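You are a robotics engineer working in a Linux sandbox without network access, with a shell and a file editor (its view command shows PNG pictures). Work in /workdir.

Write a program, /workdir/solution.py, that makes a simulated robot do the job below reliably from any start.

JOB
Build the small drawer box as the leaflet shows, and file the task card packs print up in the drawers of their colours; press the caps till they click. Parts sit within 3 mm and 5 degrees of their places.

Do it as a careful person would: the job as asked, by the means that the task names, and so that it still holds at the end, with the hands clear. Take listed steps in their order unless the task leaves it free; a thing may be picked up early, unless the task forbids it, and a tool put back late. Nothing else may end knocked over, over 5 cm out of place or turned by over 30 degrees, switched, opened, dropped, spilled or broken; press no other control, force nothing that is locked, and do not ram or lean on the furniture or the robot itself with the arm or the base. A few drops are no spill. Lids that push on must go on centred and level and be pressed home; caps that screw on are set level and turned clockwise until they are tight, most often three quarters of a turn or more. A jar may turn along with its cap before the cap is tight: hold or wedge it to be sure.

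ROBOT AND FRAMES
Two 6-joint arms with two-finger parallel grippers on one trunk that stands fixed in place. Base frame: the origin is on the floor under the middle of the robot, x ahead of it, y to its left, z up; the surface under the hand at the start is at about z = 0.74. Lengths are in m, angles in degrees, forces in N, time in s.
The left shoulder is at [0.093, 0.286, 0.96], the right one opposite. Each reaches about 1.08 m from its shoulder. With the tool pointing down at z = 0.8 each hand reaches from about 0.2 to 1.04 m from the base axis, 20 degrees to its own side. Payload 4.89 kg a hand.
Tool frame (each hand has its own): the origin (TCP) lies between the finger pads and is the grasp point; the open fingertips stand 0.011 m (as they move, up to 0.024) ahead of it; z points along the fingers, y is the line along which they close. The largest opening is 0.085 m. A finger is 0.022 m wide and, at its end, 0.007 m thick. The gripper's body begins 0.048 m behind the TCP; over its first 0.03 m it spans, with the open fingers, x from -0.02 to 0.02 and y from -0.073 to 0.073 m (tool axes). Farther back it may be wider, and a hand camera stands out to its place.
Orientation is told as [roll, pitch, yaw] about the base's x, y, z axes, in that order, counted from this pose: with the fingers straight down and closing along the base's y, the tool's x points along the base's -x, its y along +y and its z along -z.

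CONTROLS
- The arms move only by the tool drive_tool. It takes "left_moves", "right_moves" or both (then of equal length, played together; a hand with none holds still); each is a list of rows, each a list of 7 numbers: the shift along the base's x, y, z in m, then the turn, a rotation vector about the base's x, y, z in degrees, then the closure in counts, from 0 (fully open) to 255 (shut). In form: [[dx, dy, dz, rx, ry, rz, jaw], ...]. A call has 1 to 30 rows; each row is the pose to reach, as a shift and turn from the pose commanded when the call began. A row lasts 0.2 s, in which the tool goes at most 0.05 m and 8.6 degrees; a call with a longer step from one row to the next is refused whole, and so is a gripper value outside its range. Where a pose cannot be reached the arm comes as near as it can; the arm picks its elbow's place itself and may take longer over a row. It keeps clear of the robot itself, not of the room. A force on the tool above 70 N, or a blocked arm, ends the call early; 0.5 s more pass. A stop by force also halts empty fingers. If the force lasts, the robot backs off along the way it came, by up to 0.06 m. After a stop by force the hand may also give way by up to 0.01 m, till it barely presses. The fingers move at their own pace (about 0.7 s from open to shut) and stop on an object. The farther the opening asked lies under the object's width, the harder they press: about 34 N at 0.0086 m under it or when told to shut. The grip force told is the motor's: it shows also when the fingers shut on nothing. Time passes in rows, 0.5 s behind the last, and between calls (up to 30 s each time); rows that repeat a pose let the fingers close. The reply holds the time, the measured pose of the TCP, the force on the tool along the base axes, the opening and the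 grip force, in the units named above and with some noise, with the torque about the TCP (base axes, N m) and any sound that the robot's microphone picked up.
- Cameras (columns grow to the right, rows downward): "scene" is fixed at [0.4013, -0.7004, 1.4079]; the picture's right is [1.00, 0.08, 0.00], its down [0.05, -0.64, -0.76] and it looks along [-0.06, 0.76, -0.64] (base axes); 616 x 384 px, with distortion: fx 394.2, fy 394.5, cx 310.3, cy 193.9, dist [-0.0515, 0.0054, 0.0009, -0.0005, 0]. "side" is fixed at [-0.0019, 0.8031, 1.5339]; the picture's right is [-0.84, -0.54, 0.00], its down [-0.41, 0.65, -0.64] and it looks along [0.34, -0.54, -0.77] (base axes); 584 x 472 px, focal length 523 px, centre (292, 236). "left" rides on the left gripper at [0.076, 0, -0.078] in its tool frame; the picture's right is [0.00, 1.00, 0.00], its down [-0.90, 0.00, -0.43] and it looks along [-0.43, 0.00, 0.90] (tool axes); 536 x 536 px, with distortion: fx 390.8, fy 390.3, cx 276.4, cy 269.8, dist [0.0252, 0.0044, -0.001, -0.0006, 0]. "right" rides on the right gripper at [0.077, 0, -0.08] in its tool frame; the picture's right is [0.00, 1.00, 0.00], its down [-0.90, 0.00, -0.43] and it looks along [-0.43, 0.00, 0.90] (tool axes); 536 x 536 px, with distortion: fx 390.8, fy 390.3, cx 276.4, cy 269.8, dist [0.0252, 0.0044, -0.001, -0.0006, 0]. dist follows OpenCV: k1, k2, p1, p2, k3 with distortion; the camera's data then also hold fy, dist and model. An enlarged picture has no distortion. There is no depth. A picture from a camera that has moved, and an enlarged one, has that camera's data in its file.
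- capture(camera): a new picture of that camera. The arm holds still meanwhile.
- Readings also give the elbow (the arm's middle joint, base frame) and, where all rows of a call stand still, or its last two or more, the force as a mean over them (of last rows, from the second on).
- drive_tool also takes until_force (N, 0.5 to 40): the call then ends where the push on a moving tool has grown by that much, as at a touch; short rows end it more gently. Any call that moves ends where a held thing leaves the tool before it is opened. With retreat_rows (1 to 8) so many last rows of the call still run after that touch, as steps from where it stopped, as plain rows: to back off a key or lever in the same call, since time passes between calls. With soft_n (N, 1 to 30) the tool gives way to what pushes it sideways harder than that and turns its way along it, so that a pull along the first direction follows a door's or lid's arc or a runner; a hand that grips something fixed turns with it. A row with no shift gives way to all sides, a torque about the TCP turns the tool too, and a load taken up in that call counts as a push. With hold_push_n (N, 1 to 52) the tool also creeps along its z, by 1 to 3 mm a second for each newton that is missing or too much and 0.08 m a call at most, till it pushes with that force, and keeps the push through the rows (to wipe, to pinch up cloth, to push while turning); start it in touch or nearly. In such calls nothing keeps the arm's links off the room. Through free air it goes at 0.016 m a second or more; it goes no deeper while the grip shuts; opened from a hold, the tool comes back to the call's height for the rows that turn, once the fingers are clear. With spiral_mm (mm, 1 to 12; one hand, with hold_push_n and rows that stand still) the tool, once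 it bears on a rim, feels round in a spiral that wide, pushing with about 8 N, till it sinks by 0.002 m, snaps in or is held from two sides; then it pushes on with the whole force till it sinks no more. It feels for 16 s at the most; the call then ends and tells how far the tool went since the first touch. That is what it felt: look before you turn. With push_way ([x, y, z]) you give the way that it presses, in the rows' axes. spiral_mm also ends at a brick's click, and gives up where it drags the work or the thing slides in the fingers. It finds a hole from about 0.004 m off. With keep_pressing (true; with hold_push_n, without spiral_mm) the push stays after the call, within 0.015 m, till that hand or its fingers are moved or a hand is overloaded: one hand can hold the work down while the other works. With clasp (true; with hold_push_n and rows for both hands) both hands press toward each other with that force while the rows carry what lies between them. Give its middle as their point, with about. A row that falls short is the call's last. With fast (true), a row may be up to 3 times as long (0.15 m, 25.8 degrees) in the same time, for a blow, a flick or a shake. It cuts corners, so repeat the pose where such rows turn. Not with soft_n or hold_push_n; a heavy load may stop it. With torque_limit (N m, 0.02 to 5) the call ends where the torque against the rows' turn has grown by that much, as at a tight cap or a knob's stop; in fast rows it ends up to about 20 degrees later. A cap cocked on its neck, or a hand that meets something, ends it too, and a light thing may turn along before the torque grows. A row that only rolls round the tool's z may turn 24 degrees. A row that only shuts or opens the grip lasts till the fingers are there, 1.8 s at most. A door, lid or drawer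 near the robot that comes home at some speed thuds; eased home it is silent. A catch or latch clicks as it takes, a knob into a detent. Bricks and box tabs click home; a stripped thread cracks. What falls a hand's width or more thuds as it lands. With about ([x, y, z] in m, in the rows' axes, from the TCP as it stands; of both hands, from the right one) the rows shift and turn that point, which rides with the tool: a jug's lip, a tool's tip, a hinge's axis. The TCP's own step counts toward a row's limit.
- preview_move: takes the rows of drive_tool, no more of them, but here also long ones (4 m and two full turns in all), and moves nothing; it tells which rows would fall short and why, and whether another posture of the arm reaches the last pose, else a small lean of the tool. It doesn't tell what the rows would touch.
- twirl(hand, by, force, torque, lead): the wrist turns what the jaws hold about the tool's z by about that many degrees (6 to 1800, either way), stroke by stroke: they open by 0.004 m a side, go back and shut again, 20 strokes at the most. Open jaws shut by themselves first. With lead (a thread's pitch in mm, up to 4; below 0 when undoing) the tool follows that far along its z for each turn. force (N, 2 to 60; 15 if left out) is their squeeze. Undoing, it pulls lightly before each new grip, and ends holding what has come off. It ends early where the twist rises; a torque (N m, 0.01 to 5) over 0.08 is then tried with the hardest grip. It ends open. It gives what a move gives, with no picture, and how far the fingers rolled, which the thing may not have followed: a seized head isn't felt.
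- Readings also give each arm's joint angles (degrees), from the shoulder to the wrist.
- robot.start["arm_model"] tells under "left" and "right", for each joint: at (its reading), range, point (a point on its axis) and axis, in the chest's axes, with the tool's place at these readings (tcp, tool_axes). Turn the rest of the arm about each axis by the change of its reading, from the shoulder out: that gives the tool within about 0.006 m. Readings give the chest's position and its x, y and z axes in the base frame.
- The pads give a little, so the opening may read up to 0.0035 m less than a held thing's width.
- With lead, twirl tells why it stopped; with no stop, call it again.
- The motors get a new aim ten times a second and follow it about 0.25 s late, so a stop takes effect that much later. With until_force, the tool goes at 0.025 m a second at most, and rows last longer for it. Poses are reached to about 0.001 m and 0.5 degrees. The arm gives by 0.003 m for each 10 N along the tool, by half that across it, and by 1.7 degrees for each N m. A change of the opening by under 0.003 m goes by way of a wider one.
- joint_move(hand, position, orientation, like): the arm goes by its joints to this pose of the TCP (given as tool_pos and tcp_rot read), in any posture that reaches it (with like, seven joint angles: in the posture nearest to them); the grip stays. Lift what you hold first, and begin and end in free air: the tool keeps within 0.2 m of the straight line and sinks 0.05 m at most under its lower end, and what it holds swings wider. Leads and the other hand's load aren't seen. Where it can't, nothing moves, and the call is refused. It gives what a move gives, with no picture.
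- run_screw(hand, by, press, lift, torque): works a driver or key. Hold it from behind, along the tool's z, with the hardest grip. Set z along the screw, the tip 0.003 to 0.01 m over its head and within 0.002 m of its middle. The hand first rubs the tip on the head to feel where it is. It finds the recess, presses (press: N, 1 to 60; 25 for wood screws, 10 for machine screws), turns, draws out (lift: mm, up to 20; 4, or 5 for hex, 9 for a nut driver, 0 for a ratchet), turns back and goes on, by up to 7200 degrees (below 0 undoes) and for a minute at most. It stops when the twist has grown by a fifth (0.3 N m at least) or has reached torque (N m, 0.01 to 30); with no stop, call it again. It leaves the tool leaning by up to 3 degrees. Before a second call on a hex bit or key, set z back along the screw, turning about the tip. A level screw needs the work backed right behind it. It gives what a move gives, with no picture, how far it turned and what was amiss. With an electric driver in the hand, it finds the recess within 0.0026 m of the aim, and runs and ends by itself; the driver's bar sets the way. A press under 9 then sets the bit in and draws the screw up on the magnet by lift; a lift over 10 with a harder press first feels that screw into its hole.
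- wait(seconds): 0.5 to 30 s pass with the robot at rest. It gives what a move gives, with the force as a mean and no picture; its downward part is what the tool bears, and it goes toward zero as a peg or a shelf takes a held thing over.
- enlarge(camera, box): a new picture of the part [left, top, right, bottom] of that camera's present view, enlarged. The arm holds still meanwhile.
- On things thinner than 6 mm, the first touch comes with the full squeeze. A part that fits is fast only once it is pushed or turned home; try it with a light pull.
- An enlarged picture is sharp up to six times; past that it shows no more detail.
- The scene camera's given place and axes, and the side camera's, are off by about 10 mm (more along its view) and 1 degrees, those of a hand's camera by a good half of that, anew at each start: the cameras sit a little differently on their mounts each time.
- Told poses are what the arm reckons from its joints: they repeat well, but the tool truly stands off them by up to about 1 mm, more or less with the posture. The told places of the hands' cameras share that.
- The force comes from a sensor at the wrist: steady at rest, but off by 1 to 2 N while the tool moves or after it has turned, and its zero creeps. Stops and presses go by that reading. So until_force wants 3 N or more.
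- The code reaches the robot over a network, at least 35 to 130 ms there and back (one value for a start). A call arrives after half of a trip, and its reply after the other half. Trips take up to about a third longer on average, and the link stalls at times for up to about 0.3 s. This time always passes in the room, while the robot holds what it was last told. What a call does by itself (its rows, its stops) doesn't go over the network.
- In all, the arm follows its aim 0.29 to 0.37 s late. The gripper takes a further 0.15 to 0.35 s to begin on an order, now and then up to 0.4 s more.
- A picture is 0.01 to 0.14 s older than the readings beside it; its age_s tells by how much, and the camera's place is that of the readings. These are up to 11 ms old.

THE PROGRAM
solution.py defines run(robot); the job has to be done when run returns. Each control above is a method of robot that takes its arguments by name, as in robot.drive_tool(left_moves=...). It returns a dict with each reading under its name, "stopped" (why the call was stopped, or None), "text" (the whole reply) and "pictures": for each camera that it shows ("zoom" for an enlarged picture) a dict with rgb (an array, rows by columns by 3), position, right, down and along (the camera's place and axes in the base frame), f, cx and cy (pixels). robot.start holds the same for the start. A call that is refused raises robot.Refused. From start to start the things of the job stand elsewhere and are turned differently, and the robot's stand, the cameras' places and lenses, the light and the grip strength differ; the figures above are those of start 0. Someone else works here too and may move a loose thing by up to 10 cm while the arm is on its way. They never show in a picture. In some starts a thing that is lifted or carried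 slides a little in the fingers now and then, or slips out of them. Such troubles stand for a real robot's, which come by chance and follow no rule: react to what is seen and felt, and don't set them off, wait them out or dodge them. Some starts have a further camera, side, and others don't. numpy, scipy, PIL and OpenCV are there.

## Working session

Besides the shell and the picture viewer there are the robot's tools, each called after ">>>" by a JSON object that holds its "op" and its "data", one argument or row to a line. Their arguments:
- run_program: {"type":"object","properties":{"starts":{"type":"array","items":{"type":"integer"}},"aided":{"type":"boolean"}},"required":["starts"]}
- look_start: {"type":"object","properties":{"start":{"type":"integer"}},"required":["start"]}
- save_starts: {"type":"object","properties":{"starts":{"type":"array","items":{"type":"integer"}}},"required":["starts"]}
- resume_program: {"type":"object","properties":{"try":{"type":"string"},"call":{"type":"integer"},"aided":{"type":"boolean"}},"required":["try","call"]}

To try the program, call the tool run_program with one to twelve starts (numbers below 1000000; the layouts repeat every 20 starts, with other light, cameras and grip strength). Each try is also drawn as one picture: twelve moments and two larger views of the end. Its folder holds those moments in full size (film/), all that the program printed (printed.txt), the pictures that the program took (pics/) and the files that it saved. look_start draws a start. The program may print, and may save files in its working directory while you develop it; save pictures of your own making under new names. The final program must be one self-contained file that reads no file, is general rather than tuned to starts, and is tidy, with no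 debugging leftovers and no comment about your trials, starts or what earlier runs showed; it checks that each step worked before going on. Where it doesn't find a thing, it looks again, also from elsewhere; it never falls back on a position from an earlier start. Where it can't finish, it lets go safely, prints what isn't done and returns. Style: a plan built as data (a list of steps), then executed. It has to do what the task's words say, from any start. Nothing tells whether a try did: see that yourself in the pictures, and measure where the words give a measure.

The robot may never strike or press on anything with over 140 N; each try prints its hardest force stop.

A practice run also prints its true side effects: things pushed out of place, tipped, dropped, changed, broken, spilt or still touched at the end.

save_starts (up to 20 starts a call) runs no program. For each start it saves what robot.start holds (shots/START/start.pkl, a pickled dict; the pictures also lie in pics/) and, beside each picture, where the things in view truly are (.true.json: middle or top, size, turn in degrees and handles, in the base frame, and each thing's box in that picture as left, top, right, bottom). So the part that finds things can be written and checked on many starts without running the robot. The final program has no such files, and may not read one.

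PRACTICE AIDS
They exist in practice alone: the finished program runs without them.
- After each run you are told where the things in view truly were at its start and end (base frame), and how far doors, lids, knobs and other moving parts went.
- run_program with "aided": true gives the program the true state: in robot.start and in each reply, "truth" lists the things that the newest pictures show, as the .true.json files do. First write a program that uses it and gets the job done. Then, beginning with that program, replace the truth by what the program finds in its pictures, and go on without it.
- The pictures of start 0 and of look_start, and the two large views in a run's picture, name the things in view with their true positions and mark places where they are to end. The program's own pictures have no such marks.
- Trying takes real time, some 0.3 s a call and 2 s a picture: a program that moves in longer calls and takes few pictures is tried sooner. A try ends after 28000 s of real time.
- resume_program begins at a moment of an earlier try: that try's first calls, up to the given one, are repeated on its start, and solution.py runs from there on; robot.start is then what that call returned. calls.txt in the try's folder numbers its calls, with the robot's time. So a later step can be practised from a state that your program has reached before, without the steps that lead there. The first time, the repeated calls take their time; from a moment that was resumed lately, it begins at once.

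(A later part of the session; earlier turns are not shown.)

View /workdir/v/a.jpg

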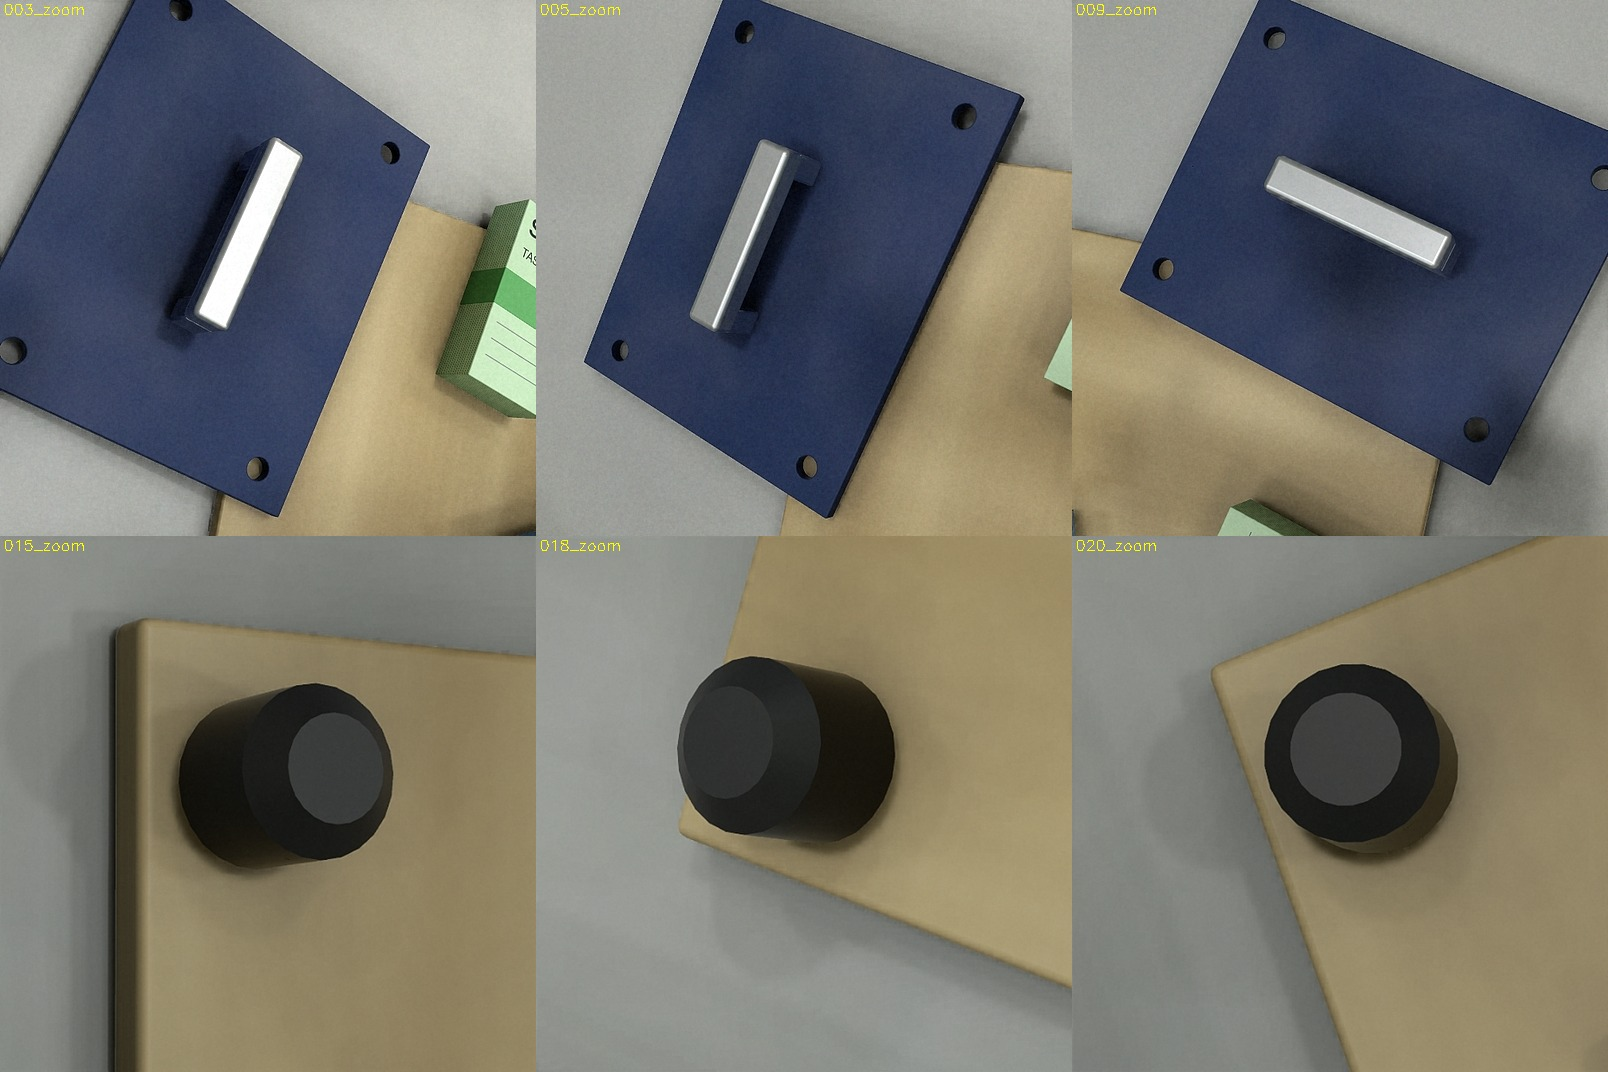

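```bash
cd /workdir; ls; ls src runs; cat src/a_core.py
```

```text
cal.py
cal2.py
dev.py
fing.py
grid.py
meas1.py
mont.py
off.py
pics
runs
shots
solution.py
src
start0
t1.py
t2.py
t3.py
t4.py
tab.py
v
x0.py
runs:
002_start1
003_start1
004_start4
005_start4
006_start4
007_start13
007_start4
007_start9
008_start0
008_start1
008_start2
008_start3
008_start4
008_start5
008_start6
008_start7
008_start8
008_start9
009_start4

src:
a_core.py
b_vision.py
"""Builds the card drawer box and files the task card packs in it.

Lengths are in mm and angles in degrees; poses are 4 x 4 matrices in the base frame.
"""
import itertools
from dataclasses import dataclass, field

import cv2
import numpy as np
from scipy.optimize import least_squares
from scipy.spatial.transform import Rotation

# ---------------------------------------------------------------- poses


def shift(x=0.0, y=0.0, z=0.0):
    pose = np.eye(4)
    pose[:3, 3] = x, y, z
    return pose


def turn(x=0.0, y=0.0, z=0.0):
    pose = np.eye(4)
    pose[:3, :3] = cv2.Rodrigues(np.radians([x, y, z]))[0]
    return pose


def inverse(pose):
    return np.linalg.inv(pose)


def apply(pose, points):
    return np.asarray(points, float) @ pose[:3, :3].T + pose[:3, 3]


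def unit(vectors):
    return vectors / np.maximum(np.linalg.norm(vectors, axis=-1, keepdims=True), 1e-9)


def wrap(angle, period=360.0):
    return (angle + period / 2) % period - period / 2


def rotation_of(pose):
    return Rotation.from_matrix(pose[:3, :3]).as_rotvec(degrees=True)


def yaw_of(pose):
    return np.degrees(np.arctan2(pose[1, 0] - pose[0, 1], pose[0, 0] + pose[1, 1]))


def tilt_of(pose):
    return np.degrees(np.arccos(np.clip(pose[2, 2], -1, 1)))


def level(x, y, z, yaw=0.0):
    return shift(x, y, z) @ turn(z=yaw)


def distance(a, b):
    return np.linalg.norm(a[:3, 3] - b[:3, 3])


def angle(a, b):
    return np.linalg.norm(rotation_of(a @ inverse(b)))


def between(a, b, step, swing):
    """Poses on the straight way from a to b, at most step and swing apart."""
    move, spin = b[:3, 3] - a[:3, 3], rotation_of(inverse(a) @ b)
    count = int(max(np.linalg.norm(move) / step, np.linalg.norm(spin) / swing)) + 1
    return [shift(*move * k / count) @ a @ turn(*spin * k / count) for k in range(1, count + 1)]


# ---------------------------------------------------------------- hands

DOWN = turn(y=180)
FULL_GAP = 85.3
CAMERA_LEAN = 25.5
CAMERA_MOUNT = shift(77, 0, -80) @ turn(y=-CAMERA_LEAN) @ turn(z=90)


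class Setback(Exception):
    """A step did not work out; it may be tried again."""


def tool_pose(x, y, z, yaw=0.0, lean=0.0):
    """The tool pointing down; a positive lean takes the wrist away from the camera's side."""
    return shift(x, y, z) @ turn(z=yaw) @ turn(y=lean) @ DOWN


def fingertip(gap):
    """How far the fingertips stand ahead of the tool's origin at this opening."""
    return np.sqrt(57.5 ** 2 - (gap / 2 - 5.7) ** 2) - 33.1


class Hand:
    """One arm with its gripper and camera."""

    def __init__(self, robot, name):
        self.robot, self.name = robot, name
        self.side = 1 if name == "left" else -1
        self.base = np.array([60.0, 420.0 * self.side])
        self.mount = CAMERA_MOUNT
        self.white = np.ones(3)
        self.jaw = 0
        self.read(robot.start)

    def read(self, reply):
        self.pose = shift(*np.multiply(reply[self.name + "_tool_pos"], 1000))
        spin = Rotation.from_euler("xyz", reply[self.name + "_tcp_rot"], degrees=True)
        self.pose[:3, :3] = spin.as_matrix() @ DOWN[:3, :3]
        self.gap = reply[self.name + "_finger_gap"] * 1000
        self.force = np.array(reply[self.name + "_wrist_force"])
        self.stopped, self.text = reply["stopped"], reply["text"]

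    def rows(self, poses):
        rows = [[*(pose[:3, 3] - self.pose[:3, 3]) / 1000, *rotation_of(pose @ inverse(self.pose)), self.jaw]
                for pose in poses]
        return {self.name + "_moves": np.round(rows, 6).tolist()}

    def drive(self, poses, **options):
        """Plays one row for each pose, till they are done or the robot stops."""
        poses = list(poses)
        while poses:
            count = next((k for k, pose in enumerate(poses[:30]) if angle(pose, self.pose) > 170), 30)
            lead_in = between(self.pose, poses[0], 49.5, 8.5)[:-1]
            if lead_in:
                poses = lead_in + poses
                continue
            self.read(self.robot.drive_tool(**self.rows(poses[:count]), **options))
            poses = poses[count:]
            if f"{self.name} hand out of reach" in self.text:
                raise Setback(f"the {self.name} hand fell short")
            if self.stopped:
                return

    def move(self, pose, step=45.0, rest=2, **options):
        self.drive(between(self.pose, pose, step, 8) + [pose] * rest, **options)

    def set_gap(self, gap):
        """Sets the opening that the next rows ask for."""
        self.jaw = round(float(np.interp(gap, [0, 18.4, 42.3, 65.2, FULL_GAP], [255, 200, 130, 60, 0])))

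    def grip(self, gap):
        self.set_gap(gap)
        self.drive([self.pose])

    def heading(self, pose):
        """The tool's yaw at which the wrist joint is in the middle of its range."""
        x, y = apply(pose, [0, 0, -240])[:2] - self.base
        return np.degrees(np.arctan2(y, x) + self.side * np.arcsin(min(1.0, 133 / np.hypot(x, y))))

    def wrist(self, pose):
        return wrap(yaw_of(pose @ DOWN) - self.heading(pose))

    def swing(self, a, b):
        """Poses from a to b that turn the way the wrist allows and keep off the arm's own base."""
        yaws = [self.heading(pose) + self.wrist(pose) for pose in (a, b)]
        leans = [rotation_of(turn(z=-yaw) @ pose @ DOWN) for yaw, pose in zip(yaws, (a, b))]
        nearest = min(280, *(np.linalg.norm(pose[:2, 3] - self.base) for pose in (a, b)))
        count = int(max(distance(a, b) / 42, (abs(yaws[1] - yaws[0]) + np.linalg.norm(leans[1] - leans[0])) / 8.3)) + 1
        poses = []
        for share in np.arange(1, count + 1) / count:
            point = a[:3, 3] + share * (b[:3, 3] - a[:3, 3])
            out = point[:2] - self.base
            point[:2] = self.base + out * max(1, nearest / np.linalg.norm(out))
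            yaw, lean = yaws[0] + share * (yaws[1] - yaws[0]), leans[0] + share * (leans[1] - leans[0])
            pose = level(*point, yaw) @ turn(*lean) @ DOWN
            poses += between(poses[-1] if poses else a, pose, 49, 8.4)
        return poses

    def previews(self, poses):
        return "fall short" not in self.robot.preview_move(**self.rows(poses))["text"]
```

```bash
cd /workdir; cat src/b_vision.py; cat off.py; cat t3.py; cat solution.py
```

```text
# ---------------------------------------------------------------- shapes

def box(x, y, z):
    """A solid given by its span along each axis; a single number spans both ways from zero."""
    return np.array([sorted(span) if np.ndim(span) else (-span, span) for span in (x, y, z)], float).T


def corners(solid):
    return np.array(list(itertools.product(*solid.T)))


def edges(*solids):
    lines = {(tuple(a), tuple(b)) for solid in solids for a, b in itertools.combinations(corners(solid), 2)
             if np.count_nonzero(a != b) == 1}
    return sorted(lines)


def ring(x, y, z, radius, count=12):
    points = [(x + radius * np.cos(a), y + radius * np.sin(a), z) for a in np.linspace(0, 2 * np.pi, count + 1)]
    return list(zip(points, points[1:]))


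class Shape:
    """Solids that take up room and hide what is behind them, and the edges to look for."""

    def __init__(self, solids, lines, spacing=3.0):
        self.solids = np.array(solids).reshape(-1, 2, 3)
        points, tangents = [], []
        for a, b in np.array(lines, float):
            count = max(1, round(np.linalg.norm(b - a) / spacing))
            points += [a + (b - a) * (k + 0.5) / count for k in range(count)]
            tangents += [unit(b - a)] * count
        self.points, self.tangents = np.array(points), np.array(tangents)

    def hides(self, pose, eye, points):
        eye, points = apply(inverse(pose), eye), apply(inverse(pose), points)
        rays = (points - eye)[:, None] + 1e-9
        low, high = (self.solids[:, 0] + 0.02 - eye) / rays, (self.solids[:, 1] - 0.02 - eye) / rays
        enter, leave = np.minimum(low, high).max(axis=2), np.maximum(low, high).min(axis=2)
        return ((enter < leave) & (enter < 1) & (leave > 0)).any(axis=1)


# ---------------------------------------------------------------- pictures

def sample(image, pixels):
    return cv2.remap(image, pixels.astype(np.float32), None, cv2.INTER_LINEAR, borderMode=cv2.BORDER_REPLICATE)


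class View:
    """A picture of a hand's camera, free of distortion, with the tool's pose at that moment."""

    def __init__(self, hand, picture):
        self.hand, self.tool, self.gap = hand, hand.pose.copy(), hand.gap
        self.focal = np.array([picture["f"], picture.get("fy", picture["f"])])
        self.centre = np.array([picture["cx"], picture["cy"]]) - 0.5
        self.rgb = np.asarray(picture["rgb"], np.float32)
        self.size = np.array(self.rgb.shape[1::-1])
        if picture.get("dist") is not None:
            lens = np.eye(3)
            lens[[0, 1], [0, 1]], lens[:2, 2] = self.focal, self.centre
            maps = cv2.initUndistortRectifyMap(lens, np.array(picture["dist"], float), None, lens,
                                               tuple(self.size.tolist()), cv2.CV_32FC1)
            self.rgb = cv2.remap(self.rgb, *maps, cv2.INTER_CUBIC, borderMode=cv2.BORDER_REPLICATE).clip(0, 255)
        self.tone = cv2.GaussianBlur(self.rgb, (0, 0), 0.7)

    @property
    def camera(self):
        return self.tool @ self.hand.mount

    @property
    def eye(self):
        return self.camera[:3, 3]

    def project(self, points):
        local = apply(inverse(self.camera), points)
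        return local[..., :2] / np.maximum(local[..., 2:], 1) * self.focal + self.centre

    def rays(self, pixels):
        flat = (np.asarray(pixels, float) - self.centre) / self.focal
        return unit(np.concatenate([flat, np.ones_like(flat[..., :1])], axis=-1) @ self.camera[:3, :3].T)

    def at_height(self, pixels, z):
        rays = self.rays(pixels)
        return self.eye + rays * (z - self.eye[2]) / np.minimum(rays[..., 2:], -1e-3)

    def outline(self, *clouds):
        """A mask of what the hulls of these point clouds cover."""
        mask = np.zeros(self.rgb.shape[:2], np.uint8)
        for cloud in clouds:
            pixels = np.round(self.project(cloud).clip(-9000, 9000)).astype(np.int32)
            cv2.fillConvexPoly(mask, cv2.convexHull(pixels), 1)
        return mask

    def open_area(self):
        """A mask of the picture without its border and the hand's own fingers."""
        y, z = self.gap / 2, fingertip(self.gap)
        pad = corners(box(12, (y - 0.8, y + 8.5), (z + 1, z - 39)))
        back = corners(box(9, (y, y + 16), (z - 8, z - 45)))
        link = np.vstack([corners(box(15, (y - 1, y + 20), (z - 35, -45))), corners(box(15, (y - 4, 80), (z - 44, -50)))])
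        mask = 1 - self.outline(*(apply(self.tool, part * [1, side, 1]) for part in (pad, back, link) for side in (1, -1)))
        mask[:4], mask[-4:], mask[:, :4], mask[:, -4:] = 0, 0, 0, 0
        return mask

    def edge_table(self, pixels, normals, reach):
        """For half-pixel steps along each normal: where the nearest colour edge is, and how clear."""
        steps = np.arange(-2 * reach, 2 * reach + 1) / 2
        line = pixels[:, None] + steps[None, :, None] * normals[:, None]
        along = normals[:, None, ::-1] * [1, -1]
        colour = np.mean([sample(self.tone, line + k * along) for k in (-2, -1, 0, 1, 2)], axis=0)
        light = cv2.blur(colour.mean(axis=2), (11, 1))
        slope = np.linalg.norm(np.gradient(colour, axis=1), axis=2) * 2
        before, after = np.roll(slope, 1, axis=1), np.roll(slope, -1, axis=1)
        clarity = slope / (slope + 4 + 0.06 * light)
        peak = (slope > before) & (slope >= after) & (slope > 2 + 0.015 * light)
        peak &= slope > 0.3 * cv2.dilate(slope, np.ones((1, 13), np.uint8))
        peak[:, [0, -1]] = False
        place = steps + 0.25 * (after - before) / np.maximum(2 * slope - before - after, 1e-6)
        index = np.arange(len(steps))
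        left = np.maximum.accumulate(np.where(peak, index, -9999), axis=1)
        right = np.minimum.accumulate(np.where(peak, index, 9999)[:, ::-1], axis=1)[:, ::-1]
        nearest = np.where(index - left <= right - index, left, right).clip(0, len(steps) - 1)
        return np.take_along_axis(np.where(peak, place, 999), nearest, 1), np.take_along_axis(clarity, nearest, 1)


def nudge(change):
    return shift(*change[:3]) @ turn(*change[3:6])


def edge_samples(shape, pose, view, others, past_fingers):
    """The shape's edge points that this view shows, with their pixels and normals."""
    points = apply(pose, shape.points)
    pixels = view.project(points)
    along = view.project(apply(pose, shape.points + shape.tangents)) - pixels
    seen = ((pixels > 4) & (pixels < view.size - 5)).all(axis=1)
    seen &= np.abs(np.sum(unit(points - view.eye) * (shape.tangents @ pose[:3, :3].T), axis=1)) < 0.985
    if past_fingers:
        seen &= sample(view.open_area(), pixels[None])[0] > 0
    for other, place in [(shape, pose), *others]:
        seen &= ~other.hides(place, view.eye, points)
    return shape.points[seen], pixels[seen], unit(along[seen, ::-1] * [-1, 1])


@dataclass
class Fit:
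    pose: np.ndarray
    support: float = 0.0
    matches: list = field(default_factory=list)


def fit(shape, guess, views, spread, others=(), past_fingers=True):
    """Moves the shape from the guess till its edges lie on those of the pictures.

    spread tells how far off the guess may be along and about the shape's own axes.
    """
    spread = np.maximum(np.array(spread, float), 1e-3)
    total, result = np.zeros(6), Fit(guess)
    for tries, reach, widths in ((400, 45, (4, 3, 2, 1.5, 1, 1)), (40, 10, (2, 1.5, 1, 1, 0.8)), (1, 5, (1, 0.8, 0.8, 0.8))):
        pose = guess @ nudge(total * spread)
        found = [(view, *edge_samples(shape, pose, view, others, past_fingers)) for view in views]
        found = [entry for entry in found if len(entry[1])]
        if sum(len(entry[1]) for entry in found) < 6:
            return result
        slopes = np.vstack([
            np.stack([np.sum((view.project(apply(guess @ nudge((total + 0.01 * axis) * spread), points)) - pixels)
                             * normals, axis=1) * 100 for axis in np.eye(6)], axis=1)
            for view, points, pixels, normals in found])
        places, clarity = (np.vstack(part) for part in zip(*(view.edge_table(*rest, reach) for view, _, *rest in found)))
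        # One pixel, or as many as 0.3 mm take up in a close view.
        grain = np.concatenate([np.maximum(1, 0.3 * view.focal[0] / np.linalg.norm(apply(pose, points) - view.eye, axis=1))
                                for view, points, _, _ in found])
        rows = np.arange(len(slopes))

        def match(changes, width):
            offsets = changes @ slopes.T
            columns = np.round(2 * (offsets + reach)).astype(int).clip(0, 4 * reach)
            misses = (places[rows, columns] - offsets) / grain
            return misses, clarity[rows, columns] * np.exp(-0.5 * (misses / width) ** 2)

        def best(changes, width, count):
            scores = match(changes, width)[1].mean(axis=1) - 0.004 * np.sum((total + changes) ** 2, axis=1)
            return changes[np.argsort(-scores)[:count]]

        changes = np.random.default_rng(0).normal(size=(10 * tries - 9, 6)) * (0.8 if tries > 100 else 0.25)
        changes[0] = 0
        changes = np.vstack([changes[:1], best(changes, widths[0], tries // 5)])
        design = slopes / grain[:, None]
        products = (design[:, :, None] * design[:, None, :]).reshape(-1, 36)
        for width in widths:
            misses, weights = match(changes, width)
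            normal = (weights @ products).reshape(-1, 6, 6) + np.eye(6)
            changes = changes + np.linalg.solve(normal, ((weights * misses) @ design - total - changes)[..., None])[..., 0]
        change = best(changes, widths[-1], 1)
        misses = match(change, 1)[0][0]
        total = total + change[0]
        good, offsets = np.abs(misses) < 1.1, misses * grain + slopes @ change[0]
        ends = np.cumsum([len(entry[1]) for entry in found])[:-1]
        matches = [(view, points[ok], (pixels + normals * offset[:, None])[ok], normals[ok])
                   for (view, points, pixels, normals), ok, offset in zip(found, np.split(good, ends), np.split(offsets, ends))]
        result = Fit(guess @ nudge(total * spread), good.mean(), matches)
    return result


# ---------------------------------------------------------------- camera calibration

PAD = FULL_GAP / 2
PAD_LINES = [((-5, PAD, 11), (7, PAD, 11)), ((-10.9, PAD, 5), (-10.9, PAD, -12)), ((11, PAD + 1.6, 6), (11, PAD + 1.6, -23)),
             *[((10, PAD + 0.7, 9.1), (10, PAD + 1.8, 9.1))] * 5]
PAD_EDGES = Shape([], [np.multiply(line, [1, side, 1]) for line in PAD_LINES for side in (1, -1)], spacing=0.7)


def feature_pairs(views):
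    """Pixels that show the same spot, for each two views."""
    sift = cv2.SIFT_create(contrastThreshold=0.015, enable_precise_upscale=True)
    features = []
    for view in views:
        grey = view.rgb.mean(axis=2)
        grey = (grey * 220 / np.percentile(grey, 97)).clip(0, 255).astype(np.uint8)
        keys, codes = sift.detectAndCompute(grey, cv2.erode(view.open_area(), np.ones((9, 9), np.uint8)))
        if len(keys) > 8:
            features.append((view, np.array([key.pt for key in keys]), codes))
    pairs = []
    for (a, spots_a, codes_a), (b, spots_b, codes_b) in itertools.combinations(features, 2):
        alike = [first for first, second in cv2.BFMatcher().knnMatch(codes_a, codes_b, k=2)
                 if first.distance < 0.72 * second.distance]
        if len(alike) > 5 and np.linalg.norm(a.eye - b.eye) > 40:
            pairs.append((a, b, spots_a[[m.queryIdx for m in alike]], spots_b[[m.trainIdx for m in alike]]))
    return pairs


def ray_misses(a, b, pixels_a, pixels_b):
    """By how many pixels the rays of two views pass each other."""
    way, rays_b = unit(b.eye - a.eye), b.rays(pixels_b)
    plane_a, plane_b = np.cross(way, a.rays(pixels_a)), np.cross(way, rays_b)
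    return a.focal[0] * np.sum(plane_a * rays_b, axis=1) / np.sqrt(np.sum(plane_a ** 2 + plane_b ** 2, axis=1))


def crossings(a, b, pixels_a, pixels_b):
    rays_a, rays_b = a.rays(pixels_a), b.rays(pixels_b)
    across = np.cross(rays_b, np.cross(rays_a, rays_b))
    return a.eye + rays_a * ((across @ (b.eye - a.eye)) / (np.sum(rays_a * across, axis=1) + 1e-12))[:, None]


def calibrate(hand, views):
    """Finds how the camera sits on the hand, from the open fingers and from spots seen twice.

    Gives those spots' places.
    """
    still = View(hand, {"f": views[0].focal[0], "fy": views[0].focal[1], "cx": views[0].centre[0] + 0.5,
                        "cy": views[0].centre[1] + 0.5, "rgb": np.mean([view.rgb for view in views], axis=0)})
    still.tool = np.eye(4)
    pads = fit(PAD_EDGES, np.eye(4), [still], (5, 5, 5, 0.3, 0.3, 0.6), past_fingers=False)
    if pads.support < 0.6:
        raise Setback(f"the {hand.name} camera does not show its fingers")
    _, points, pixels, normals = pads.matches[0]
    first = hand.mount = inverse(pads.pose) @ hand.mount
    pairs = feature_pairs(views)

    def misses(change):
        hand.mount = first @ nudge(change)
        at_pads = np.sum((still.project(points) - pixels) * normals, axis=1)
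        return np.concatenate([0.7 * at_pads, *(ray_misses(*pair) for pair in pairs)])

    change = np.zeros(6)
    for limit, scale in ((15, 1.5), (2, 0.4), (1, 0.3)):
        keep = [np.abs(ray_misses(*pair)) < limit for pair in pairs]
        pairs = [(a, b, at_a[ok], at_b[ok]) for (a, b, at_a, at_b), ok in zip(pairs, keep) if ok.sum() > 3]
        change = least_squares(misses, change, loss="cauchy", f_scale=scale, xtol=1e-4).x
        misses(change)
    return np.vstack([crossings(*pair) for pair in pairs])
import glob, pickle, types, time, sys
for f in sorted(glob.glob('/workdir/src/*.py')): exec(compile(open(f).read(),f,'exec'))
np.set_printoptions(precision=2,suppress=True,linewidth=170)
def fake(name):
    h=Hand.__new__(Hand); h.name=name; h.side=1 if name=='left' else -1; h.base=np.array([60.,420*h.side]); h.mount=CAMERA_MOUNT; h.zoom=1.; h.white=np.ones(3); h.gap=85.3; h.pose=np.eye(4); return h
def load(path):
    H={n:fake(n) for n in ('left','right')}; V=[]
    for d in pickle.load(open(path,'rb')):
        if 'tp' in d:
            h=H[d['arm']]; h.pose=shift(*d['tp']*1000); h.pose[:3,:3]=d['tR']; v=View(h,d)
        else:
            h=H[d['hand']]; h.pose=d['pose']; h.gap=d['gap']; v=View(h,d['picture'])
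            if 'mount' in d: h.mount,h.white=d['mount'],d['white']
        v.truth=d.get('truth'); v.d=d; V.append(v)
    return H,V
def vec(T): return np.r_[T[:3,3],rotation_of(T)]
def draw(view,items,scale=1,crop=None,gamma=0.8):
    im=(255*(view.rgb/255)**gamma).astype('u1')[:,:,::-1]; o=np.zeros(2)
    if crop:
        c=view.project(apply(items[0][1],items[0][0].points.mean(0))); o=np.clip(c-crop/2,0,536-crop).astype(int); im=im[o[1]:o[1]+crop,o[0]:o[0]+crop]
    im=cv2.resize(im,None,fx=scale,fy=scale,interpolation=cv2.INTER_CUBIC)
    for sh,T in items:
        for p in edge_samples(sh,T,view,(),True)[1]:
            cv2.circle(im,tuple(int(round(x*16)) for x in (p-o+.5)*scale-.5),12,(0,0,255),-1,16,4)
    return im
< truncated lines 297-485 >
...      poses = []
        for share in np.arange(1, count + 1) / count:
            point = a[:3, 3] + share * (b[:3, 3] - a[:3, 3])
            out = point[:2] - self.base
            point[:2] = self.base + out * max(1, nearest / np.linalg.norm(out))
            yaw, lean = yaws[0] + share * (yaws[1] - yaws[0]), leans[0] + share * (leans[1] - leans[0])
            pose = level(*point, yaw) @ turn(*lean) @ DOWN
            poses += between(poses[-1] if poses else a, pose, 49, 8.4)
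        return poses

    def previews(self, poses):
        return "fall short" not in self.robot.preview_move(**self.rows(poses))["text"]


# ---------------------------------------------------------------- shapes

def box(x, y, z):
    """A solid given by its span along each axis; a single number spans both ways from zero."""
    return np.array([sorted(span) if np.ndim(span) else (-span, span) for span in (x, y, z)], float).T


def corners(solid):
    return np.array(list(itertools.product(*solid.T)))


def edges(*solids):
    lines = {(tuple(a), tuple(b)) for solid in solids for a, b in itertools.combinations(corners(solid), 2)
             if np.count_nonzero(a != b) == 1}
    return sorted(lines)


def ring(x, y, z, radius, count=12):
    points = [(x + radius * np.cos(a), y + radius * np.sin(a), z) for a in np.linspace(0, 2 * np.pi, count + 1)]
    return list(zip(points, points[1:]))


class Shape:
    """Solids that take up room and hide what is behind them, and the edges to look for."""

    def __init__(self, solids, lines, spacing=3.0):
        self.solids = np.array(solids).reshape(-1, 2, 3)
        points, tangents = [], []
        for a, b in np.array(lines, float):
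            count = max(1, round(np.linalg.norm(b - a) / spacing))
            points += [a + (b - a) * (k + 0.5) / count for k in range(count)]
            tangents += [unit(b - a)] * count
        self.points, self.tangents = np.array(points), np.array(tangents)

    def hides(self, pose, eye, points):
        eye, points = apply(inverse(pose), eye), apply(inverse(pose), points)
        rays = (points - eye)[:, None] + 1e-9
        low, high = (self.solids[:, 0] + 0.02 - eye) / rays, (self.solids[:, 1] - 0.02 - eye) / rays
        enter, leave = np.minimum(low, high).max(axis=2), np.maximum(low, high).min(axis=2)
        return ((enter < leave) & (enter < 1) & (leave > 0)).any(axis=1)


# ---------------------------------------------------------------- pictures

def sample(image, pixels):
    return cv2.remap(image, pixels.astype(np.float32), None, cv2.INTER_LINEAR, borderMode=cv2.BORDER_REPLICATE)


class View:
    """A picture of a hand's camera, free of distortion, with the tool's pose at that moment."""

    def __init__(self, hand, picture):
        self.hand, self.tool, self.gap = hand, hand.pose.copy(), hand.gap
        self.focal = np.array([picture["f"], picture.get("fy", picture["f"])])
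        self.centre = np.array([picture["cx"], picture["cy"]]) - 0.5
        self.rgb = np.asarray(picture["rgb"], np.float32)
        self.size = np.array(self.rgb.shape[1::-1])
        if picture.get("dist") is not None:
            lens = np.eye(3)
            lens[[0, 1], [0, 1]], lens[:2, 2] = self.focal, self.centre
            maps = cv2.initUndistortRectifyMap(lens, np.array(picture["dist"], float), None, lens,
                                               tuple(self.size.tolist()), cv2.CV_32FC1)
            self.rgb = cv2.remap(self.rgb, *maps, cv2.INTER_CUBIC, borderMode=cv2.BORDER_REPLICATE).clip(0, 255)
        self.tone = cv2.GaussianBlur(self.rgb, (0, 0), 0.7)

    @property
    def camera(self):
        return self.tool @ self.hand.mount

    @property
    def eye(self):
        return self.camera[:3, 3]

    def project(self, points):
        local = apply(inverse(self.camera), points)
        return local[..., :2] / np.maximum(local[..., 2:], 1) * self.focal + self.centre

    def rays(self, pixels):
        flat = (np.asarray(pixels, float) - self.centre) / self.focal
        return unit(np.concatenate([flat, np.ones_like(flat[..., :1])], axis=-1) @ self.camera[:3, :3].T)

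    def at_height(self, pixels, z):
        rays = self.rays(pixels)
        return self.eye + rays * (z - self.eye[2]) / np.minimum(rays[..., 2:], -1e-3)

    def outline(self, *clouds):
        """A mask of what the hulls of these point clouds cover."""
        mask = np.zeros(self.rgb.shape[:2], np.uint8)
        for cloud in clouds:
            pixels = np.round(self.project(cloud).clip(-9000, 9000)).astype(np.int32)
            cv2.fillConvexPoly(mask, cv2.convexHull(pixels), 1)
        return mask

    def open_area(self):
        """A mask of the picture without its border and the hand's own fingers."""
        y, z = self.gap / 2, fingertip(self.gap)
        pad = corners(box(12, (y - 0.8, y + 8.5), (z + 1, z - 39)))
        back = corners(box(9, (y, y + 16), (z - 8, z - 45)))
        link = np.vstack([corners(box(15, (y - 1, y + 20), (z - 35, -45))), corners(box(15, (y - 4, 80), (z - 44, -50)))])
        mask = 1 - self.outline(*(apply(self.tool, part * [1, side, 1]) for part in (pad, back, link) for side in (1, -1)))
        mask[:4], mask[-4:], mask[:, :4], mask[:, -4:] = 0, 0, 0, 0
        return mask

    def edge_table(self, pixels, normals, reach):
        """For half-pixel steps along each normal: where the nearest colour edge is, and how clear."""
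        steps = np.arange(-2 * reach, 2 * reach + 1) / 2
        line = pixels[:, None] + steps[None, :, None] * normals[:, None]
        along = normals[:, None, ::-1] * [1, -1]
        colour = np.mean([sample(self.tone, line + k * along) for k in (-2, -1, 0, 1, 2)], axis=0)
        light = cv2.blur(colour.mean(axis=2), (11, 1))
        slope = np.linalg.norm(np.gradient(colour, axis=1), axis=2) * 2
        before, after = np.roll(slope, 1, axis=1), np.roll(slope, -1, axis=1)
        clarity = slope / (slope + 4 + 0.06 * light)
        peak = (slope > before) & (slope >= after) & (slope > 2 + 0.015 * light)
        peak &= slope > 0.3 * cv2.dilate(slope, np.ones((1, 13), np.uint8))
        peak[:, [0, -1]] = False
        place = steps + 0.25 * (after - before) / np.maximum(2 * slope - before - after, 1e-6)
        index = np.arange(len(steps))
        left = np.maximum.accumulate(np.where(peak, index, -9999), axis=1)
        right = np.minimum.accumulate(np.where(peak, index, 9999)[:, ::-1], axis=1)[:, ::-1]
        nearest = np.where(index - left <= right - index, left, right).clip(0, len(steps) - 1)
        return np.take_along_axis(np.where(peak, place, 999), nearest, 1), np.take_along_axis(clarity, nearest, 1)


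def nudge(change):
    return shift(*change[:3]) @ turn(*change[3:6])


def edge_samples(shape, pose, view, others, past_fingers):
    """The shape's edge points that this view shows, with their pixels and normals."""
    points = apply(pose, shape.points)
    pixels = view.project(points)
    along = view.project(apply(pose, shape.points + shape.tangents)) - pixels
    seen = ((pixels > 4) & (pixels < view.size - 5)).all(axis=1)
    seen &= np.abs(np.sum(unit(points - view.eye) * (shape.tangents @ pose[:3, :3].T), axis=1)) < 0.985
    if past_fingers:
        seen &= sample(view.open_area(), pixels[None])[0] > 0
    for other, place in [(shape, pose), *others]:
        seen &= ~other.hides(place, view.eye, points)
    return shape.points[seen], pixels[seen], unit(along[seen, ::-1] * [-1, 1])


@dataclass
class Fit:
    pose: np.ndarray
    support: float = 0.0
    matches: list = field(default_factory=list)


def fit(shape, guess, views, spread, others=(), past_fingers=True):
    """Moves the shape from the guess till its edges lie on those of the pictures.

    spread tells how far off the guess may be along and about the shape's own axes.
    """
    spread = np.maximum(np.array(spread, float), 1e-3)
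    total, result = np.zeros(6), Fit(guess)
    for tries, reach, widths in ((400, 45, (4, 3, 2, 1.5, 1, 1)), (40, 10, (2, 1.5, 1, 1, 0.8)), (1, 5, (1, 0.8, 0.8, 0.8))):
        pose = guess @ nudge(total * spread)
        found = [(view, *edge_samples(shape, pose, view, others, past_fingers)) for view in views]
        found = [entry for entry in found if len(entry[1])]
        if sum(len(entry[1]) for entry in found) < 6:
            return result
        slopes = np.vstack([
            np.stack([np.sum((view.project(apply(guess @ nudge((total + 0.01 * axis) * spread), points)) - pixels)
                             * normals, axis=1) * 100 for axis in np.eye(6)], axis=1)
            for view, points, pixels, normals in found])
        places, clarity = (np.vstack(part) for part in zip(*(view.edge_table(*rest, reach) for view, _, *rest in found)))
        # One pixel, or as many as 0.3 mm take up in a close view.
        grain = np.concatenate([np.maximum(1, 0.3 * view.focal[0] / np.linalg.norm(apply(pose, points) - view.eye, axis=1))
                                for view, points, _, _ in found])
        rows = np.arange(len(slopes))

        def match(changes, width):
            offsets = changes @ slopes.T
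            columns = np.round(2 * (offsets + reach)).astype(int).clip(0, 4 * reach)
            misses = (places[rows, columns] - offsets) / grain
            return misses, clarity[rows, columns] * np.exp(-0.5 * (misses / width) ** 2)

        def best(changes, width, count):
            scores = match(changes, width)[1].mean(axis=1) - 0.004 * np.sum((total + changes) ** 2, axis=1)
            return changes[np.argsort(-scores)[:count]]

        changes = np.random.default_rng(0).normal(size=(10 * tries - 9, 6)) * (0.8 if tries > 100 else 0.25)
        changes[0] = 0
        changes = np.vstack([changes[:1], best(changes, widths[0], tries // 5)])
        design = slopes / grain[:, None]
        products = (design[:, :, None] * design[:, None, :]).reshape(-1, 36)
        for width in widths:
            misses, weights = match(changes, width)
            normal = (weights @ products).reshape(-1, 6, 6) + np.eye(6)
            changes = changes + np.linalg.solve(normal, ((weights * misses) @ design - total - changes)[..., None])[..., 0]
        change = best(changes, widths[-1], 1)
        misses = match(change, 1)[0][0]
        total = total + change[0]
        good, offsets = np.abs(misses) < 1.1, misses * grain + slopes @ change[0]
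        ends = np.cumsum([len(entry[1]) for entry in found])[:-1]
        matches = [(view, points[ok], (pixels + normals * offset[:, None])[ok], normals[ok])
                   for (view, points, pixels, normals), ok, offset in zip(found, np.split(good, ends), np.split(offsets, ends))]
        result = Fit(guess @ nudge(total * spread), good.mean(), matches)
    return result


# ---------------------------------------------------------------- camera calibration

PAD = FULL_GAP / 2
PAD_LINES = [((-5, PAD, 11), (7, PAD, 11)), ((-10.9, PAD, 5), (-10.9, PAD, -12)), ((11, PAD + 1.6, 6), (11, PAD + 1.6, -23)),
             *[((10, PAD + 0.7, 9.1), (10, PAD + 1.8, 9.1))] * 5]
PAD_EDGES = Shape([], [np.multiply(line, [1, side, 1]) for line in PAD_LINES for side in (1, -1)], spacing=0.7)


def feature_pairs(views):
    """Pixels that show the same spot, for each two views."""
    sift = cv2.SIFT_create(contrastThreshold=0.015, enable_precise_upscale=True)
    features = []
    for view in views:
        grey = view.rgb.mean(axis=2)
        grey = (grey * 220 / np.percentile(grey, 97)).clip(0, 255).astype(np.uint8)
        keys, codes = sift.detectAndCompute(grey, cv2.erode(view.open_area(), np.ones((9, 9), np.uint8)))
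        if len(keys) > 8:
            features.append((view, np.array([key.pt for key in keys]), codes))
    pairs = []
    for (a, spots_a, codes_a), (b, spots_b, codes_b) in itertools.combinations(features, 2):
        alike = [first for first, second in cv2.BFMatcher().knnMatch(codes_a, codes_b, k=2)
                 if first.distance < 0.72 * second.distance]
        if len(alike) > 5 and np.linalg.norm(a.eye - b.eye) > 40:
            pairs.append((a, b, spots_a[[m.queryIdx for m in alike]], spots_b[[m.trainIdx for m in alike]]))
    return pairs


def ray_misses(a, b, pixels_a, pixels_b):
    """By how many pixels the rays of two views pass each other."""
    way, rays_b = unit(b.eye - a.eye), b.rays(pixels_b)
    plane_a, plane_b = np.cross(way, a.rays(pixels_a)), np.cross(way, rays_b)
    return a.focal[0] * np.sum(plane_a * rays_b, axis=1) / np.sqrt(np.sum(plane_a ** 2 + plane_b ** 2, axis=1))


def crossings(a, b, pixels_a, pixels_b):
    rays_a, rays_b = a.rays(pixels_a), b.rays(pixels_b)
    across = np.cross(rays_b, np.cross(rays_a, rays_b))
    return a.eye + rays_a * ((across @ (b.eye - a.eye)) / (np.sum(rays_a * across, axis=1) + 1e-12))[:, None]


def calibrate(hand, views):
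    """Finds how the camera sits on the hand, from the open fingers and from spots seen twice.

    Gives those spots' places.
    """
    still = View(hand, {"f": views[0].focal[0], "fy": views[0].focal[1], "cx": views[0].centre[0] + 0.5,
                        "cy": views[0].centre[1] + 0.5, "rgb": np.mean([view.rgb for view in views], axis=0)})
    still.tool = np.eye(4)
    pads = fit(PAD_EDGES, np.eye(4), [still], (5, 5, 5, 0.3, 0.3, 0.6), past_fingers=False)
    if pads.support < 0.6:
        raise Setback(f"the {hand.name} camera does not show its fingers")
    _, points, pixels, normals = pads.matches[0]
    first = hand.mount = inverse(pads.pose) @ hand.mount
    pairs = feature_pairs(views)

    def misses(change):
        hand.mount = first @ nudge(change)
        at_pads = np.sum((still.project(points) - pixels) * normals, axis=1)
        return np.concatenate([0.7 * at_pads, *(ray_misses(*pair) for pair in pairs)])

    change = np.zeros(6)
    for limit, scale in ((15, 1.5), (2, 0.4), (1, 0.3)):
        keep = [np.abs(ray_misses(*pair)) < limit for pair in pairs]
        pairs = [(a, b, at_a[ok], at_b[ok]) for (a, b, at_a, at_b), ok in zip(pairs, keep) if ok.sum() > 3]
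        change = least_squares(misses, change, loss="cauchy", f_scale=scale, xtol=1e-4).x
        misses(change)
    return np.vstack([crossings(*pair) for pair in pairs])

import pickle
def run(robot):
    L,R=Hand(robot,'left'),Hand(robot,'right')
    L.mount=CAMERA_MOUNT@nudge([0.2,2.23,-2.32,0.44,0.33,0.15]); R.mount=CAMERA_MOUNT@nudge([6.2,2.19,-7.15,-0.36,0.36,0.52])
    out=[]
    def zoom(h,P,yaw,lean,d,half):
        p=tool_pose(*P,yaw,lean)@inverse(h.mount@shift(0,-0.1*d,d)); h.drive(h.swing(h.pose,p)+[p]*3)
        r=robot.enlarge(camera=h.name,box=[276-half,231-half,276+half,231+half])
        out.append(dict(hand=h.name,pose=h.pose,gap=h.gap,picture=r['pictures']['zoom'],mount=h.mount,white=np.ones(3),truth=r['truth']))
    for yaw,lean in ((12,30),(12,-25),(102,-15)): zoom(R,(560,-210,755),yaw,lean,300,110)
    R.move(tool_pose(400,-400,1050))
    for yaw,lean in ((0,30),(-70,-35),(-20,-10)): zoom(L,(531,318,753),yaw,lean,240,40)
    pickle.dump(out,open('views.pkl','wb'))
```

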